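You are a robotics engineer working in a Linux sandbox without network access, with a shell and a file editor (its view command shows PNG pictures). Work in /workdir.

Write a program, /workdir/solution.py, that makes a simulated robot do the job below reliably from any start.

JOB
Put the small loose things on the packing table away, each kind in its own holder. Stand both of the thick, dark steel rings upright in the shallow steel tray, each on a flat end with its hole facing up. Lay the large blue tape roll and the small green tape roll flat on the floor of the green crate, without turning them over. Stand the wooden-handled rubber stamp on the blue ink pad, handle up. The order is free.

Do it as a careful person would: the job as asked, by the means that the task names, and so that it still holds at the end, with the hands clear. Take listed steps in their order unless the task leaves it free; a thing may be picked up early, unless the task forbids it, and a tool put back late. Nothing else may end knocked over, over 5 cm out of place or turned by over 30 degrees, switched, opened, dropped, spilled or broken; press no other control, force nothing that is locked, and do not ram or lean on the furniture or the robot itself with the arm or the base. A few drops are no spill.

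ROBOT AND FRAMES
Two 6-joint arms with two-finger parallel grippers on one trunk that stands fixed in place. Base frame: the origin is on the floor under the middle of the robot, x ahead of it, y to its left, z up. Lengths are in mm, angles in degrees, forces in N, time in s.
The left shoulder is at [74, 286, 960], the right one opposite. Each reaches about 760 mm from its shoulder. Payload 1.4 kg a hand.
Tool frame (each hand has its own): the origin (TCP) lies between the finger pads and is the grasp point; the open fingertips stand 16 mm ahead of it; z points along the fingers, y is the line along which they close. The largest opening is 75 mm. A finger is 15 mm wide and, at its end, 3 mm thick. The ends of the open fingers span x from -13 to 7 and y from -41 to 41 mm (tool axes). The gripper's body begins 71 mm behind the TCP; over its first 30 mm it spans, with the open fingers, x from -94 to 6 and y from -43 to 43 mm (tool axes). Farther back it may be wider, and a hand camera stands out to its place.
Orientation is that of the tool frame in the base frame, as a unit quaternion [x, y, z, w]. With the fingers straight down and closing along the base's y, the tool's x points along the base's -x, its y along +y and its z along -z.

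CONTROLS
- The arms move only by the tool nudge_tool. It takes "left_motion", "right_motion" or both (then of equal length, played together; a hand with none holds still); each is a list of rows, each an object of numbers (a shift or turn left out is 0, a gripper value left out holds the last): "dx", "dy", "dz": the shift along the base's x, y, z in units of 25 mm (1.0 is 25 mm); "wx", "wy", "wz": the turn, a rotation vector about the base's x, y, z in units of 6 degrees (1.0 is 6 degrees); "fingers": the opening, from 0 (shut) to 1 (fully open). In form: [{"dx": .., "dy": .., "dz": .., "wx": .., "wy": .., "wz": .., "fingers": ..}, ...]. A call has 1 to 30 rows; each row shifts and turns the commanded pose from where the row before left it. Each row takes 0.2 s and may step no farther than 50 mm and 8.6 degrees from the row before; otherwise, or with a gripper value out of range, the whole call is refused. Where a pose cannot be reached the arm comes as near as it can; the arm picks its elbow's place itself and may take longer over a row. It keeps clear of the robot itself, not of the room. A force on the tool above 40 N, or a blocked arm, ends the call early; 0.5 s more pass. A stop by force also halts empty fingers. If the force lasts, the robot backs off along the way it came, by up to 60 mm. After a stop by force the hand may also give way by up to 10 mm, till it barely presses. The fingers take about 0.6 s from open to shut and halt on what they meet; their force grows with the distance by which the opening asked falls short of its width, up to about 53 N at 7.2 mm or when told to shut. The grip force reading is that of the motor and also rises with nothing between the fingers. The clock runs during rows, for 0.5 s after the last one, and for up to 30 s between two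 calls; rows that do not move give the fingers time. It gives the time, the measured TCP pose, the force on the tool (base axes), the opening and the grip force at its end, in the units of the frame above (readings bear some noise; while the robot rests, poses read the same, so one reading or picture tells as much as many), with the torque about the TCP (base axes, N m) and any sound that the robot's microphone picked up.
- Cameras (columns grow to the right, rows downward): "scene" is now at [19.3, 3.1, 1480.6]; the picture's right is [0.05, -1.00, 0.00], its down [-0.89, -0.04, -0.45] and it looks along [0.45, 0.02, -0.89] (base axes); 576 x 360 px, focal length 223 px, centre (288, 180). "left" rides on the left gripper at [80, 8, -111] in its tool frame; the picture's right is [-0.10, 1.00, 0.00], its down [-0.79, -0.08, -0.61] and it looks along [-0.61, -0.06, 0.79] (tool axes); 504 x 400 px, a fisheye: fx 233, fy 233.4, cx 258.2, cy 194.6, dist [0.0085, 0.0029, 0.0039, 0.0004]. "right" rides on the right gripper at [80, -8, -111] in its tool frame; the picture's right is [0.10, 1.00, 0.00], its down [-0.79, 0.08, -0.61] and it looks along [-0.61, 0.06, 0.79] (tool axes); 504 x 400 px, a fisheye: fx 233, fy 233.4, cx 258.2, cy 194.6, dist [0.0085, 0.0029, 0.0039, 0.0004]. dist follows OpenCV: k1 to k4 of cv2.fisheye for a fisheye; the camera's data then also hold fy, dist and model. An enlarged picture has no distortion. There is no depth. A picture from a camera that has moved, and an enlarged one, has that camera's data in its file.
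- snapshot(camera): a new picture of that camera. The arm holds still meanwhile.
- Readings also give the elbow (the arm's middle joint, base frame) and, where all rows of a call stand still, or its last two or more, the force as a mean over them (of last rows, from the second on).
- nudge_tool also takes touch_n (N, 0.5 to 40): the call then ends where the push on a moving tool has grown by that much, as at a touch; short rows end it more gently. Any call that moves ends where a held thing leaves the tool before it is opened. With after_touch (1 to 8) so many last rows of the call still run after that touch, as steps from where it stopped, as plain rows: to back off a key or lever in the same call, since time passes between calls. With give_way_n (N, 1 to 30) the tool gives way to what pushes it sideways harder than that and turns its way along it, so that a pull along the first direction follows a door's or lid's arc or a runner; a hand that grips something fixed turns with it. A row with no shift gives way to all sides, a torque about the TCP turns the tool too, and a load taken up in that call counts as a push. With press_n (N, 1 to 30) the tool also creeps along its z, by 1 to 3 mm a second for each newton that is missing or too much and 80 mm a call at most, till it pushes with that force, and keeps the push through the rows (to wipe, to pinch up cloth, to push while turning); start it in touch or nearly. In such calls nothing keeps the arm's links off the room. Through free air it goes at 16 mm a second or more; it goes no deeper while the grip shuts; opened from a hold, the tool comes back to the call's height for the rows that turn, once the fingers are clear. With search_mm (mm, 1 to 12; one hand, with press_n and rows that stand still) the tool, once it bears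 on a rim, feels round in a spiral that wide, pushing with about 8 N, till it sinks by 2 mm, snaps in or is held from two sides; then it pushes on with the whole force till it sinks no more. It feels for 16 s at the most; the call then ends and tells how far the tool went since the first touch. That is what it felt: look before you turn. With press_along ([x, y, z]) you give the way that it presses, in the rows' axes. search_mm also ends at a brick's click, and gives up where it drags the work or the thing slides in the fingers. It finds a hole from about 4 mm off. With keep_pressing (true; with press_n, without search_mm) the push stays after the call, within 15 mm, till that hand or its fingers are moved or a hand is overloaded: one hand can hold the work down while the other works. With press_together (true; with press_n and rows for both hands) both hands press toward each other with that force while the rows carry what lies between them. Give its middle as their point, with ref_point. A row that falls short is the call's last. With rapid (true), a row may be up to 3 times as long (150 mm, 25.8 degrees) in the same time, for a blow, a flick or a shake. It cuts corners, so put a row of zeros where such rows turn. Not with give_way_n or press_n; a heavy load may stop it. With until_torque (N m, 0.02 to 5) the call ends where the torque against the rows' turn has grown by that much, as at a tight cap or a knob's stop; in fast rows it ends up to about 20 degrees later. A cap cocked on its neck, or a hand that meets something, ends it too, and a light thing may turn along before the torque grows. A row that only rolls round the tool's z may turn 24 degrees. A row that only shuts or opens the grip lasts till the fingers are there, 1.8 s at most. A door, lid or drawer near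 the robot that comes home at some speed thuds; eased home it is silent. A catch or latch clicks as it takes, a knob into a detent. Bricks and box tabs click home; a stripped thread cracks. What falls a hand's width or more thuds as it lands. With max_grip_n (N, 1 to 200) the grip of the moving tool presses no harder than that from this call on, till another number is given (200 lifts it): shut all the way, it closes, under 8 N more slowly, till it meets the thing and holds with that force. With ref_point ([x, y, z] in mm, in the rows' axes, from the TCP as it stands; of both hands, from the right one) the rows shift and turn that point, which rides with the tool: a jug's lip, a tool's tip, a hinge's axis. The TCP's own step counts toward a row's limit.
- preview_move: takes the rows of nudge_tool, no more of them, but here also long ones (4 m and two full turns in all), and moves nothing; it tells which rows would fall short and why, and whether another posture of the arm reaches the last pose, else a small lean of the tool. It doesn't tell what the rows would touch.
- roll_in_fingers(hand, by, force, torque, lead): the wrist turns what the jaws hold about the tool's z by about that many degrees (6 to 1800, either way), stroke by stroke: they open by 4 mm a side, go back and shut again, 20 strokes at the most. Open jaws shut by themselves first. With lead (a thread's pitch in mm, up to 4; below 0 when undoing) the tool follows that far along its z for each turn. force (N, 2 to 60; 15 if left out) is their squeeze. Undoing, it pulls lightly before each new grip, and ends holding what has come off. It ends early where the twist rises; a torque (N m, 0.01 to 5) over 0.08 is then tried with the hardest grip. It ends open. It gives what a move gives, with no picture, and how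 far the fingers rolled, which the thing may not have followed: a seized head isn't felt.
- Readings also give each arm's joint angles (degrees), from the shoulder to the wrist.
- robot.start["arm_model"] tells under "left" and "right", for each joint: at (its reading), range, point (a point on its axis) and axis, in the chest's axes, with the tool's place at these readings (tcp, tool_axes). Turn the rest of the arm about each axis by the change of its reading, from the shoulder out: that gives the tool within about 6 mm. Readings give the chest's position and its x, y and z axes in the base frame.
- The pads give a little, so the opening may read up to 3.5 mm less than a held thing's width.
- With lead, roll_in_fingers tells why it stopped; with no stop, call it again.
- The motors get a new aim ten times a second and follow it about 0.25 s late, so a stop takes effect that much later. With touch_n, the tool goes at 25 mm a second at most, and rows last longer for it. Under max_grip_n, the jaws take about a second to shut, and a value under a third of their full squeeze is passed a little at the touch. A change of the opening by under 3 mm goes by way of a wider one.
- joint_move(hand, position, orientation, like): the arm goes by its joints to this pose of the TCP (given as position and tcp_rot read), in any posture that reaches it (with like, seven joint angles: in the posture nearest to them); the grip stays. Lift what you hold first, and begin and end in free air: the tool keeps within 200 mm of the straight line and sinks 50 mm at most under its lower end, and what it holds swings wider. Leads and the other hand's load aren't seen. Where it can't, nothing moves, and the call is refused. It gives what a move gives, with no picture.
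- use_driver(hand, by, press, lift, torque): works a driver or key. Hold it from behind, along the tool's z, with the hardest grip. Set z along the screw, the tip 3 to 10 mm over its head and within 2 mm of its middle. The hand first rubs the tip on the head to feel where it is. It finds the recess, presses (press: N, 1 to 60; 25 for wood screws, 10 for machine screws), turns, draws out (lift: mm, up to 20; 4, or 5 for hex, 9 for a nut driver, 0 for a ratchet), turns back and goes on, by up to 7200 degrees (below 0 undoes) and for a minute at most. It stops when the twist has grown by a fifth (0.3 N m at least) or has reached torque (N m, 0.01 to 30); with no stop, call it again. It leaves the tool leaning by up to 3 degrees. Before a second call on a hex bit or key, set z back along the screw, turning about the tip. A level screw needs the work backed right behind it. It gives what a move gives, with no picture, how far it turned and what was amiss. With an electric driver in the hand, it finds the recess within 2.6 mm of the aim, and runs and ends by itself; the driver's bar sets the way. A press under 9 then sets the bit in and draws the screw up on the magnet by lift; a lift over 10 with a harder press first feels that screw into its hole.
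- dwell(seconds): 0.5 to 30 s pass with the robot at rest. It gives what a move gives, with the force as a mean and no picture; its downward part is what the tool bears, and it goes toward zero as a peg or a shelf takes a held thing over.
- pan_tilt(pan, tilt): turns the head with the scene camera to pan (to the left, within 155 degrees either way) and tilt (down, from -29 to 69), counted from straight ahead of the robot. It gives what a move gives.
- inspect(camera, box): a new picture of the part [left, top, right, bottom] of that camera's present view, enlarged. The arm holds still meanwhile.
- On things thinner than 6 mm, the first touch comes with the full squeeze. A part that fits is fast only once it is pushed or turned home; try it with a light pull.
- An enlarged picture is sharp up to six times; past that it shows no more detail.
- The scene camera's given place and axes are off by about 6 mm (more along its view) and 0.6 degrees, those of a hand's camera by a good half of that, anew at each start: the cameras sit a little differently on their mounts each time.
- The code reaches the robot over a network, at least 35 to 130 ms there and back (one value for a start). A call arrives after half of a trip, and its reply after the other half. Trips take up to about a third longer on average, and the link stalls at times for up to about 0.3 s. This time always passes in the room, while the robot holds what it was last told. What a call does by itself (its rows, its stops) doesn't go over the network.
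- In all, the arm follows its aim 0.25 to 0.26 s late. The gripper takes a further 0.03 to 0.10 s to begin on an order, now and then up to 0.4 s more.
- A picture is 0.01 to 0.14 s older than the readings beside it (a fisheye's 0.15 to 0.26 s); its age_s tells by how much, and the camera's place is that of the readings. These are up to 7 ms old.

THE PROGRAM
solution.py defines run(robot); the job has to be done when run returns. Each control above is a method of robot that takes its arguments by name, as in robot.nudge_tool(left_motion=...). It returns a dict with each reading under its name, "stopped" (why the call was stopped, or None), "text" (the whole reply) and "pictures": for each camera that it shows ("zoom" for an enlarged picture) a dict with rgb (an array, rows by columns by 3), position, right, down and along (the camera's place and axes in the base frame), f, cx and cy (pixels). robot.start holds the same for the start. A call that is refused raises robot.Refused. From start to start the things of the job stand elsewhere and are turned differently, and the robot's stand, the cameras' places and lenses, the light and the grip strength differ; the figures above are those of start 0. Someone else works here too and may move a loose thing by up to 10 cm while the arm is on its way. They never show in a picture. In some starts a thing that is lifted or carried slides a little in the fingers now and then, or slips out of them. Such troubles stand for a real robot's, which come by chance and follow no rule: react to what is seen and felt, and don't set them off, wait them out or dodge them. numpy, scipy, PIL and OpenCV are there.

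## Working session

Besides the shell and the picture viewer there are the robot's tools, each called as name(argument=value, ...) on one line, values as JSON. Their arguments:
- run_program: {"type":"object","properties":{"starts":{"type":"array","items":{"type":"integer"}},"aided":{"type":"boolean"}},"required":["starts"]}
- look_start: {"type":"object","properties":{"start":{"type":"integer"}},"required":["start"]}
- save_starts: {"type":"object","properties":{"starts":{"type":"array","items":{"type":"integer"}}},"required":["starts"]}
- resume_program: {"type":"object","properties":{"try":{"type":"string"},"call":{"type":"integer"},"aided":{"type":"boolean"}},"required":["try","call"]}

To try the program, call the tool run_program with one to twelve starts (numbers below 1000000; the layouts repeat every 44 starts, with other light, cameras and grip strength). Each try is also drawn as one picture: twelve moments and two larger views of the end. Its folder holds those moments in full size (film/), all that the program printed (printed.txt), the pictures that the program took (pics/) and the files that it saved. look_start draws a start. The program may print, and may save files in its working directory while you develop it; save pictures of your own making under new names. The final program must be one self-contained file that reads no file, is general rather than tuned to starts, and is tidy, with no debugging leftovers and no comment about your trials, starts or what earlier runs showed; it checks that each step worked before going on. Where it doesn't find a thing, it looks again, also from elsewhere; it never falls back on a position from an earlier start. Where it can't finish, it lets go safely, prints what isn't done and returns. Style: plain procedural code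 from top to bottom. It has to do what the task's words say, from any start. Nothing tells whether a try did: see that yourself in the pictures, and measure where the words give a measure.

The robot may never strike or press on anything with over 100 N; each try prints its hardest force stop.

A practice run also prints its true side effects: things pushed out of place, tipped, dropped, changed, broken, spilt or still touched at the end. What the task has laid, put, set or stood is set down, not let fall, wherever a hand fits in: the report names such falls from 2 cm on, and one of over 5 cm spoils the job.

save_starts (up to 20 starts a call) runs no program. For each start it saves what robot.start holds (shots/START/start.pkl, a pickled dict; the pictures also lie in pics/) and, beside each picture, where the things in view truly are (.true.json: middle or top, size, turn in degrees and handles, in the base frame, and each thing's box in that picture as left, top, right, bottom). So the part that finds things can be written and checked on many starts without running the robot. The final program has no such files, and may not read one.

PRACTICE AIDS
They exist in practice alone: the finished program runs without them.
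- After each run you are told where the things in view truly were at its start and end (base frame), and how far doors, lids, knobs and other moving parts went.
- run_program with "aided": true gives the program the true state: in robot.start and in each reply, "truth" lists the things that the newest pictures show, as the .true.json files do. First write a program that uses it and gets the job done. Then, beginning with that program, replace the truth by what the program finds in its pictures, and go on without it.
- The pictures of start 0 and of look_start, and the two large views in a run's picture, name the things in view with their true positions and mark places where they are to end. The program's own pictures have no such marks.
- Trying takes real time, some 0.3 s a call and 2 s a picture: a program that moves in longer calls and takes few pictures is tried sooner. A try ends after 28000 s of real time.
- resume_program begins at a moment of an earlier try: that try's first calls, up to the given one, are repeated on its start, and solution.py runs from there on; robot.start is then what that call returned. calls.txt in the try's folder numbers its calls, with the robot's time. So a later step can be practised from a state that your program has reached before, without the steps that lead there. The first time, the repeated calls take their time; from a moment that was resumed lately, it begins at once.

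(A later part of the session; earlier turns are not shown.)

```bash
cd /workdir && ls && wc -l src/* && cat src/a_head.py && cat src/b_vision.py
```

```text
base.py
build.py
dv.py
ed.py
kin.py
lay.py
pics
plan0.py
plan1.py
plan2.py
plot.py
rect.py
runs
sheet.py
shots
show.py
solution.py
src
start0
stats.py
t1.py
t2.py
t3.py
t4.py
t5.py
t6.py
t7.py
t8.py
tab.py
tmp
view_grip.py
vis0.py
  147 src/a_head.py
  360 src/b_vision.py
  305 src/c_arm.py
  262 src/d_plan.py
  312 src/e_job.py
 1386 total
"""Put the steel rings, the tape rolls and the rubber stamp away.

The head camera maps the table. Each hand picture is then matched to that map, which
corrects both the map and a running estimate of the arm's own errors. Grips and
set-downs are chosen by trying many hand poses against the reach and the obstacles.
Lengths are in mm, angles in degrees, and poses are 4 x 4 matrices.
"""
import cv2
import numpy as np
from scipy.spatial.transform import Rotation
import pickle, time  #DBG
np.set_printoptions(precision=1, suppress=True, linewidth=200)  #DBG

TABLE = 750.0

# Half length, half width, corner radius and height of each kind of thing.
SHAPES = {
    'bush': (24, 24, 24, 30),
    'blue': (56, 56, 56, 25),
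    'green': (31, 31, 31, 19),
    'stamp': (31, 16, 3, 78),
    'pad': (55, 72, 2, 16),
    'tray': (100, 65, 7, 25),
    'crate': (150, 103, 16, 130),
}
NAMES = {'bush': 'steel ring', 'blue': 'blue tape roll', 'green': 'green tape roll',
         'stamp': 'rubber stamp', 'pad': 'ink pad', 'tray': 'steel tray', 'crate': 'crate'}
RINGS = ('bush', 'blue', 'green')
HOLDERS = {'stamp': 'pad', 'bush': 'tray', 'blue': 'crate', 'green': 'crate'}
WALLS = {'tray': 4, 'crate': 18}
# Middle (along y), half length, half width and height of each holder's floor.
FLOORS = {'pad': (-36, 50, 31, 14), 'tray': (0, 95, 60, 3), 'crate': (0, 132, 84, 9)}


class Setback(Exception):
    """A step did not work out, and the job has to be planned again."""


# ---------------------------------------------------------------- geometry

def unit(vectors):
    return vectors / (np.linalg.norm(vectors, axis=-1, keepdims=True) + 1e-12)


def shift(x=0.0, y=0.0, z=0.0):
    place = np.stack(np.broadcast_arrays(x, y, z), -1)
    pose = np.tile(np.eye(4), place.shape[:-1] + (1, 1))
    pose[..., :3, 3] = place
    return pose


def spin(vectors):
    vectors = np.asarray(vectors, float)
    pose = np.tile(np.eye(4), vectors.shape[:-1] + (1, 1))
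    turns = Rotation.from_rotvec(np.radians(vectors.reshape(-1, 3))).as_matrix()
    pose[..., :3, :3] = turns.reshape(vectors.shape + (3,))
    return pose


def turn(axis, angles):
    return spin(np.multiply.outer(angles, np.eye(3)['xyz'.index(axis)]))


def twist(change):
    """The pose for a shift and a rotation vector."""
    return shift(*change[:3]) @ spin(change[3:])


def untwist(pose):
    return np.r_[pose[:3, 3], np.degrees(Rotation.from_matrix(pose[:3, :3]).as_rotvec())]


def between(first, second):
    """The second pose as seen from the first."""
    return np.linalg.inv(first) @ second


def apply(pose, points):
    return points @ pose[..., :3, :3].swapaxes(-1, -2) + pose[..., None, :3, 3]


def localise(pose, points):
    return (points - pose[:3, 3]) @ pose[:3, :3]


def distance(first, second):
    return np.linalg.norm(first[..., :3, 3] - second[..., :3, 3], axis=-1)


def heading(pose):
    return np.degrees(np.arctan2(pose[1, 0], pose[0, 0]))


def lean(pose):
    return np.degrees(np.arccos(np.clip(pose[2, 2], -1, 1)))


def grid(*axes):
    return np.stack(np.meshgrid(*axes, indexing='ij'), -1).reshape(-1, len(axes))


def circle(radius, z, count=48):
    angles = (np.arange(count) + 0.5) * 2 * np.pi / count
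    return np.c_[radius * np.cos(angles), radius * np.sin(angles), np.full(count, z)]


def slab(half_length, half_width, radius, *heights):
    """Points round a rectangle with rounded corners, at each of the heights."""
    corners = np.vstack([circle(radius, z, 16) for z in heights])
    return corners + np.sign(corners) * [half_length - radius, half_width - radius, 0]


def footprint_gap(kind, points):
    """Level distance of points, given in a thing's frame, from its outline."""
    half_length, half_width, radius, _ = SHAPES[kind]
    x = abs(points[..., 0]) - half_length + radius
    y = abs(points[..., 1]) - half_width + radius
    return np.hypot(np.maximum(x, 0), np.maximum(y, 0)) + np.minimum(np.maximum(x, y), 0) - radius


def surface_gap(thing, points):
    """Distance of points from a thing; tray and crate count as walls only."""
    points = localise(thing['pose'], points)
    side = footprint_gap(thing['kind'], points)
    if thing['kind'] in WALLS:
        side = np.maximum(side, -side - WALLS[thing['kind']])
    above = points[..., 2] - SHAPES[thing['kind']][3]
    return (np.hypot(np.maximum(side, 0), np.maximum(above, 0))
            + np.minimum(np.maximum(side, above), 0))


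def floor_gap(holder, points):
    """How far points lie inside the edge of a holder's floor."""
    middle, half_length, half_width, _ = FLOORS[holder['kind']]
    points = localise(holder['pose'], points)
    return np.minimum(half_length - abs(points[..., 0]), half_width - abs(points[..., 1] - middle))


def rest_pose(kind, pose, things):
    """The pose made level, on the table or on the floor of the holder beneath it."""
    height = TABLE
    for holder in things:
        if kind in HOLDERS and holder['kind'] in FLOORS and floor_gap(holder, pose[:3, 3]) > 0:
            height = TABLE + FLOORS[holder['kind']][3]
    return shift(pose[0, 3], pose[1, 3], height) @ turn('z', heading(pose))


# ---------------------------------------------------------------- what things look like

BLUE, GREEN, LIME, WOOD, LIGHT = range(5)
CHANNELS = np.array([[-1.0, -1.0, 2.0], [-3.3, 3.3, 0.0], [1.0, 2.5, -3.5],
                     [2.8, 0.0, -2.8], [1.5, 1.5, 1.5]], np.float32)
COLOURS = {'blue': BLUE, 'pad': BLUE, 'green': GREEN, 'crate': GREEN, 'stamp': WOOD}
D = dict(bh=18.3, b0=6.1, kr=15.5, kz=61.5, sl=30.6, sw=14.5, cl=150, cw=102.7, c0=116.5, c1=128.4, fl=142.5, fw=95.2, f0=1.8, il=133.7, iw=84.5, iz=128.3, pl=50.5, pw=31.4, pz=13.6, ol=55, ow=72, oz=8, tl=99, tw=64, tz=25, tfl=96, tfw=62, tfz=5, trl=99, trw=64, trz=23, bushr=24, bushm=13.7, bushh=30, bluer=56, bluem=41.4, blueh=25, greenr=31, greenm=20.7, greenh=19)  #DBG


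def pierces(eye, points, half_length, half_width, bottom, top):
    """Whether the sight lines from the eye to the points pass through a box."""
    rays = np.where(abs(points - eye) < 1e-6, 1e-6, points - eye)
    low = ([-half_length, -half_width, bottom] - eye) / rays
    high = ([half_length, half_width, top] - eye) / rays
    enter, leave = np.minimum(low, high).max(-1), np.maximum(low, high).min(-1)
    return (enter < leave) & (leave > 0) & (enter < 1)


def crosses(eye, points, half_length, half_width, z):
    """Whether the sight lines through the points cross a level rectangle."""
    rise = np.minimum(points[:, 2:] - eye[2], -1e-6)
    hits = eye + (points - eye) * (z - eye[2]) / rise
    return (abs(hits[:, :2]) < [half_length, half_width]).all(1)


def grazes(eye, points, z, radius):
    """Whether the sight lines through the points pass a ball on the thing's axis."""
    return np.linalg.norm(np.cross(unit(points - eye), [0, 0, z] - eye), axis=-1) < radius


def view_axes(eye, point):
    ahead = unit(point - eye)
    across = unit(np.cross([0.6, 0.8, 0.01], ahead))
    return np.array([across, np.cross(ahead, across), ahead])


def outline(points, eye, count, channel, sign, keep=None):
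    """Edge points, their directions and their channel, round a convex body seen from eye.

    The sign tells whether the channel is higher (1) or lower (-1) inside the outline.
    """
    seen = (points - eye) @ view_axes(eye, points.mean(0)).T
    flat = (1000 * seen[:, :2] / np.maximum(seen[:, 2:], 1)).astype(np.float32)
    hull = cv2.convexHull(flat, returnPoints=False)[:, 0]
    loop = points[np.r_[hull, hull[0]]]
    length = np.r_[0, np.cumsum(np.linalg.norm(np.diff(loop, axis=0), axis=1))]
    stops = np.add.outer([0, -0.3, 0.3], (np.arange(count) + 0.5) / count * length[-1])
    here, behind, ahead = np.stack([np.interp(stops, length, axis) for axis in loop.T], -1)
    kept = np.ones(count, bool) if keep is None else keep(here)
    return here[kept], sign * unit(ahead - behind)[kept], np.full(kept.sum(), channel)


def bush_edges(eye):
    top = circle(D['bushr'], D['bushh'])
    return [outline(circle(D['bushm'], D['bushh']), eye, 32, LIGHT, -1),
            outline(top, eye, 24, LIGHT, 1,
                    lambda p: ((eye - p) * p)[:, :2].sum(1) > 2.4 * eye[2]),
            outline(np.vstack([top, circle(D['bushr'], 0)]), eye, 24, LIGHT, -1,
                    lambda p: p[:, 2] < 27)]


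def blue_edges(eye):
    return [outline(np.vstack([circle(D['bluer'], 0), circle(D['bluer'], D['blueh'])]), eye, 48, BLUE, 1),
            outline(circle(D['bluem'], D['blueh']), eye, 40, BLUE, -1)]


def green_edges(eye):
    return [outline(np.vstack([circle(D['greenr'], 0), circle(D['greenr'], D['greenh'])]), eye, 40, LIME, 1),
            outline(circle(D['greenm'], D['greenh']), eye, 32, GREEN, -1)]


def stamp_edges(eye):
    knob = np.array([0, 0, D['kz']])
    sine = min(D['kr'] / np.linalg.norm(knob - eye), 0.9)
    ball = knob + circle(D['kr'] * np.sqrt(1 - sine ** 2), -D['kr'] * sine) @ view_axes(eye, knob)
    block = np.vstack([slab(D['sl'], D['sw'], 3, D['b0'], D['bh'] - 2), slab(D['sl'] - 2, D['sw'] - 2, 3, D['bh'])])

    def free_of_neck(points):
        return ~np.any([grazes(eye, points, z, 10) for z in (25, 33, 42)], 0)

    def free_of_handle(points):
        return free_of_neck(points) & ~grazes(eye, points, knob[2], 19)

    return [outline(ball, eye, 32, WOOD, 1,
                    lambda p: free_of_neck(p) & ~pierces(eye, 3 * p - 2 * eye, 33, 18, 0, 23)),
            outline(block, eye, 48, WOOD, 1, lambda p: free_of_handle(p) & (p[:, 2] > 7)),
            outline(block, eye, 48, LIGHT, 1, lambda p: free_of_handle(p) & (p[:, 2] <= 7))]


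def pad_edges(eye):
    felt = np.array([0, FLOORS['pad'][0], 0])
    return [outline(slab(D['pl'], D['pw'], 1, D['pz']) + felt, eye, 56, BLUE, 1,
                    lambda p: crosses(eye - felt, p - felt, 53.5, 34.5, 16)),
            outline(slab(D['ol'], D['ow'], 2, 0, D['oz']), eye, 32, LIGHT, -1, lambda p: p[:, 1] > 5)]


def tray_edges(eye):
    return [outline(slab(D['tl'], D['tw'], 7, 0, D['tz']), eye, 72, LIGHT, -1),
            outline(slab(D['tfl'], D['tfw'], 5, D['tfz']), eye, 60, LIGHT, 1,
                    lambda p: crosses(eye, p, 97, 62, 25)),
            outline(slab(D['trl'], D['trw'], 6, D['trz']), eye, 60, LIGHT, 1,
                    lambda p: crosses(eye, p, 92, 57, 3))]


def crate_edges(eye):
    outside = eye[2] > 160 or footprint_gap('crate', eye) > 30
    return [outline(slab(D['cl'], D['cw'], 16, D['c0'], D['c1']), eye, 110, GREEN, 1,
                    lambda p: outside & ~pierces(eye, 5 * p - 4 * eye, 147, 100, 0, 110)),
            outline(slab(D['fl'], D['fw'], 14, D['f0'], 8), eye, 110, GREEN, 1,
                    lambda p: outside & ~pierces(eye, 5 * p - 4 * eye, 152, 105, 20, 132)),
            outline(slab(D['il'], D['iw'], 8, D['iz']), eye, 70, LIGHT, -1,
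                    lambda p: (eye[2] > 170) & crosses(eye, p, 133, 85, 113))]


def finger_edges(eye):
    """The outline of the wide open fingers, in the tool frame."""
    inner = np.array([[-8, 37.5, 12], [-18, 37.5, 0], [-25.5, 37.5, -12], [-33, 37.5, -24]])
    outer = np.array([[7, 56.7, -40], [7, 49.9, -24], [7, 44.4, -10], [7, 42.3, 2], [7, 40.3, 13]])
    parts = []
    for side in (1, -1):
        for line in (inner, outer):
            stops = np.linspace(0, len(line) - 1, 16)
            points = np.stack([np.interp(stops, range(len(line)), axis) for axis in line.T], -1)
            points[:, 1] *= side
            parts.append((points, side * unit(np.gradient(points, axis=0)), np.full(16, LIGHT)))
    return parts


EDGES = {'bush': bush_edges, 'blue': blue_edges, 'green': green_edges, 'stamp': stamp_edges,
         'pad': pad_edges, 'tray': tray_edges, 'crate': crate_edges, 'fingers': finger_edges}


def edges_of(kind, pose, eye):
    parts = EDGES[kind](localise(pose, eye))
    points, directions, channels = (np.concatenate(part) for part in zip(*parts))
    return apply(pose, points), directions @ pose[:3, :3].T, channels


def hides(thing, eye, points):
    eye, points = localise(thing['pose'], eye), localise(thing['pose'], points)
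    half_length, half_width, radius, height = SHAPES[thing['kind']]
    if thing['kind'] in RINGS:
        return np.any([pierces(eye, points, a * radius, b * radius, 0, height)
                       for a, b in ((1, 0.45), (0.8, 0.8), (0.45, 1))], 0)
    if thing['kind'] == 'stamp':
        return (pierces(eye, points, half_length, half_width, 0, 19)
                | pierces(eye, points, 15, 15, 0, height))
    wall = WALLS.get(thing['kind'], 0)
    within = (footprint_gap(thing['kind'], points) < -wall) | (points[:, 2] > height)
    through = crosses(eye, points, half_length - wall, half_width - wall, min(height, eye[2]))
    return pierces(eye, points, half_length, half_width, 0, height) & ~(within & through)


# ---------------------------------------------------------------- measuring in pictures

def make_view(picture, pose):
    rgb = cv2.GaussianBlur(picture['rgb'].astype(np.float32), (0, 0), 0.7)
    brightness = cv2.GaussianBlur(rgb.mean(2), (0, 0), 14) + 10
    return {'maps': np.ascontiguousarray((rgb @ CHANNELS.T).transpose(2, 0, 1) / brightness),
            'rgb': picture['rgb'],  #DBG
            'blind': np.zeros(brightness.shape, np.uint8),
            'pose': pose,
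            'focal': np.array([picture['f'], picture.get('fy', picture['f'])]),
            'centre': np.array([picture['cx'], picture['cy']]) - 0.5,
            'fisheye': picture.get('dist')}


def pixels(view, points):
    """Where points, given in the camera's frame, appear in the picture."""
    if view['fisheye'] is None:
        scale = 1 / np.maximum(points[..., 2], 1e-3)
    else:
        radius = np.hypot(points[..., 0], points[..., 1]) + 1e-9
        angle = np.arctan2(radius, points[..., 2])
        scale = angle * np.polyval(np.r_[view['fisheye'][::-1], 1], angle ** 2) / radius
    return view['centre'] + view['focal'] * points[..., :2] * scale[..., None]


def project(view, points):
    return pixels(view, localise(view['pose'], points))


def edge_normals(view, points, directions):
    spots = project(view, points)
    along = unit(project(view, points + directions) - spots)
    return spots, np.c_[-along[:, 1], along[:, 0]]


def sample(maps, channels, spots):
    _, height, width = maps.shape
    x = np.clip(spots[..., 0], 0, width - 1).astype(np.float32)
    y = (np.clip(spots[..., 1], 0, height - 1) + channels * height).astype(np.float32)
    return cv2.remap(maps.reshape(-1, width), x, y, cv2.INTER_LINEAR)


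def in_sight(view, spots):
    height, width = view['blind'].shape
    x = np.clip(spots[..., 0], 0, width - 1).astype(int)
    y = np.clip(spots[..., 1], 0, height - 1).astype(int)
    return (x > 2) & (x < width - 3) & (y > 2) & (y < height - 3) & (view['blind'][y, x] == 0)


def contrast(view, channels, spots, normals, width):
    """How well the picture shows edges within width pixels of the spots."""
    step = (sample(view['maps'], channels, spots + width * normals)
            - sample(view['maps'], channels, spots - width * normals))
    return np.clip(step, -0.5, 1) * in_sight(view, spots)


def visible_edges(view, things, others):
    """The edges that should show, the index of the thing of each, and each thing's share."""
    eye = view['pose'][:3, 3]
    parts, shares = [], []
    for index, thing in enumerate(things):
        points, directions, channels = edges_of(thing['kind'], thing['pose'], eye)
        shows = in_sight(view, project(view, points))
        for other in things + others:
            if other is not thing and shows.any():
                shows &= ~hides(other, eye, points)
        parts.append((points[shows], directions[shows], channels[shows], np.full(shows.sum(), index)))
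        shares.append(shows.sum() / max(len(shows), 1))
    return [np.concatenate(part) for part in zip(*parts)] + [shares]


def nearest_edges(view, channels, spots, normals, reach):
    """Offset along the normal and strength of the best edge within reach of each spot."""
    steps = np.arange(-reach - 1.5, reach + 1.6, 0.5)
    profile = sample(view['maps'], channels[:, None], spots[:, None] + steps[:, None] * normals[:, None])
    slope, steps = profile[:, 4:] - profile[:, :-4], steps[2:-2]
    best = np.clip((slope * (1 - 0.3 * (steps / reach) ** 2)).argmax(1), 1, len(steps) - 2)
    before, peak, after = (slope[np.arange(len(best)), best + k] for k in (-1, 0, 1))
    fraction = (before - after) / np.minimum(2 * (before - 2 * peak + after), -1e-6)
    return steps[best] + 0.5 * np.clip(fraction, -1, 1), peak


def spread(*deviations):
    return np.diag(np.square(np.array(deviations, float)))


FIXED = spread(*[0.001] * 6)
STANDING = spread(3, 3, 0.3, 0.1, 0.1, 2)
ROUGHLY_PLACED = spread(10, 10, 0.3, 0.1, 0.1, 8)
FREE = spread(6, 6, 6, 8, 8, 8)


def fit(view, camera_doubt, things, doubts, others=(), start=None):
    """Move the camera and the things, within their covariances, onto the picture's edges.

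    Gives the camera's change and what doubt remains of it, and copies of the things with
    their new poses, the share of their edges in sight and the share of those that match.
    """
    camera, poses = view['pose'], [thing['pose'] for thing in things]
    view, things = dict(view), [dict(thing) for thing in things]
    prior = np.zeros((6 + 6 * len(things),) * 2)
    for index, doubt in enumerate([camera_doubt] + doubts):
        prior[6 * index:6 * index + 6, 6 * index:6 * index + 6] = np.linalg.inv(doubt)
    state = np.zeros(len(prior)) if start is None else np.r_[start, np.zeros(6 * len(things))]
    information, matches, owners = prior, np.zeros(0), np.zeros(0)
    for reach in (10, 8, 6, 4, 3, 2, 2):
        view['pose'] = camera @ twist(state[:6])
        points, directions, channels, owners, shares = visible_edges(view, things, list(others))
        if not len(points):
            matches = np.zeros(0)
            break
        spots, normals = edge_normals(view, points, directions)
        errors, strengths = nearest_edges(view, channels, spots, normals, reach)
        slopes = np.stack([((project(view, points + axis) - spots) * normals).sum(1)
                           for axis in np.eye(3)], -1)
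        jacobian = np.zeros((len(points), len(prior)))
        for index, pose in enumerate([view['pose']] + [thing['pose'] for thing in things]):
            sign = (owners == index - 1) if index else -np.ones(len(points))
            local = sign[:, None] * slopes @ pose[:3, :3]
            levers = np.radians(np.cross(localise(pose, points), local))
            jacobian[:, 6 * index:6 * index + 6] = np.c_[local, levers]
        step = np.zeros(len(prior))
        for _ in range(4):
            misfit = (errors - jacobian @ step) / (0.4 * reach)
            weights = np.clip(strengths / 0.6, 0, 1) ** 2 / (1 + misfit ** 2) ** 2 / 3
            information = jacobian.T @ (weights[:, None] * jacobian) + prior
            step = np.linalg.solve(information, jacobian.T @ (weights * errors) - prior @ state)
        state += step
        for thing, pose, change in zip(things, poses, state[6:].reshape(-1, 6)):
            thing['pose'] = pose @ twist(change)
        matches = (strengths > 0.25) & (abs(errors) < 1.2)
    for index, thing in enumerate(things):
        thing['share'] = shares[index]
        thing['match'] = matches[owners == index].sum() / max((owners == index).sum(), 12)
    return state[:6], np.linalg.inv(information)[:6, :6], things


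def rough_aim(view, things, others, span):
    """The turn of the camera, within span degrees, that best lines the things up."""
    points, directions, channels, _, _ = visible_edges(view, things, list(others))
    if len(points) < 20:
        return np.zeros(6)
    points, directions, channels = points[::2], directions[::2], channels[::2]
    steps = np.arange(-np.ceil(span), span + 1)
    turns = grid(steps, steps, 2 * np.arange(-(span // 2), span // 2 + 1))
    spots = pixels(view, localise(view['pose'], points) @ spin(turns)[:, :3, :3])
    scores = contrast(view, channels, spots, edge_normals(view, points, directions)[1], 3)
    return np.r_[0, 0, 0, turns[scores.mean(1).argmax()]]


def candidates(view, kind, middle, span):
    """Likely poses of a thing within span of a point, the best first."""
    eye = view['pose'][:3, 3]
    step = {'crate': 8, 'tray': 6}.get(kind, 4)
    turns = {'crate': range(0, 180, 5), 'tray': range(0, 180, 5), 'pad': range(0, 360, 10),
             'stamp': range(0, 180, 15)}.get(kind, [0])
    block = np.clip(0.2 * (eye[2] - middle[2]), 40, 120)
    inner = np.arange(-block / 2, block / 2, step)
    shifts = grid(inner, inner, [0])
    blocks = [np.arange(-(reach // block + 1), reach // block + 2) * block for reach in span]
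    usual = np.median(view['maps'][:, ::4, ::4], (1, 2))
    found = []
    for centre in middle + grid(*blocks, [0]):
        spots = project(view, centre + shifts + [0, 0, 14])
        shows = in_sight(view, spots)
        if kind in COLOURS:
            shows &= sample(view['maps'], COLOURS[kind], spots[None])[0] > usual[COLOURS[kind]] + 0.7
        if not shows.any():
            continue
        width = max(1.5, 0.8 * step * view['focal'][0] / np.linalg.norm(centre - eye))
        for pose in shift(*centre) @ turn('z', turns):
            points, directions, channels = edges_of(kind, pose, eye)
            if len(points) < 20:
                continue
            some = np.linspace(0, len(points) - 1, 40).astype(int)
            normals = edge_normals(view, points[some], directions[some])[1]
            spots = project(view, points[some] + shifts[:, None])
            scores = contrast(view, channels[some], spots, normals, width).mean(1)
            for _ in range(2):
                best = scores.argmax()
                found.append((scores[best], shift(*shifts[best]) @ pose))
                scores[np.linalg.norm(shifts - shifts[best], axis=1) < 30] = -1
    distinct = []
    for _, pose in sorted(found, key=lambda entry: -entry[0])[:200]:
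        if all(distance(pose, other) > 15 for other in distinct):
            distinct.append(pose)
    return distinct[:6]


def detect(view, kind, middle, span, others):
    """Search the picture for a thing that is none of the others; None if it isn't there."""
    best, best_score = None, 0
    for pose in candidates(view, kind, middle, span):
        thing = {'kind': kind, 'pose': rest_pose(kind, pose, others)}
        for _ in range(2):
            thing, = fit(view, FIXED, [thing], [ROUGHLY_PLACED], others)[2]
        gaps = [surface_gap(other, thing['pose'][:3, 3]) for other in others
                if other['kind'] != 'pad']
        score = thing['match'] * np.sqrt(thing['share'])
        if view.get('verbose'): print('   cand', kind, thing['pose'][:3, 3], round(thing['match'], 2), round(thing['share'], 2))  #DBG
        if (min(gaps, default=99) > 8 and thing['share'] > 0.3
                and thing['match'] > GOOD_MATCH and score > best_score):
            best, best_score = thing, score
    return best


GOOD_MATCH = 0.45
```

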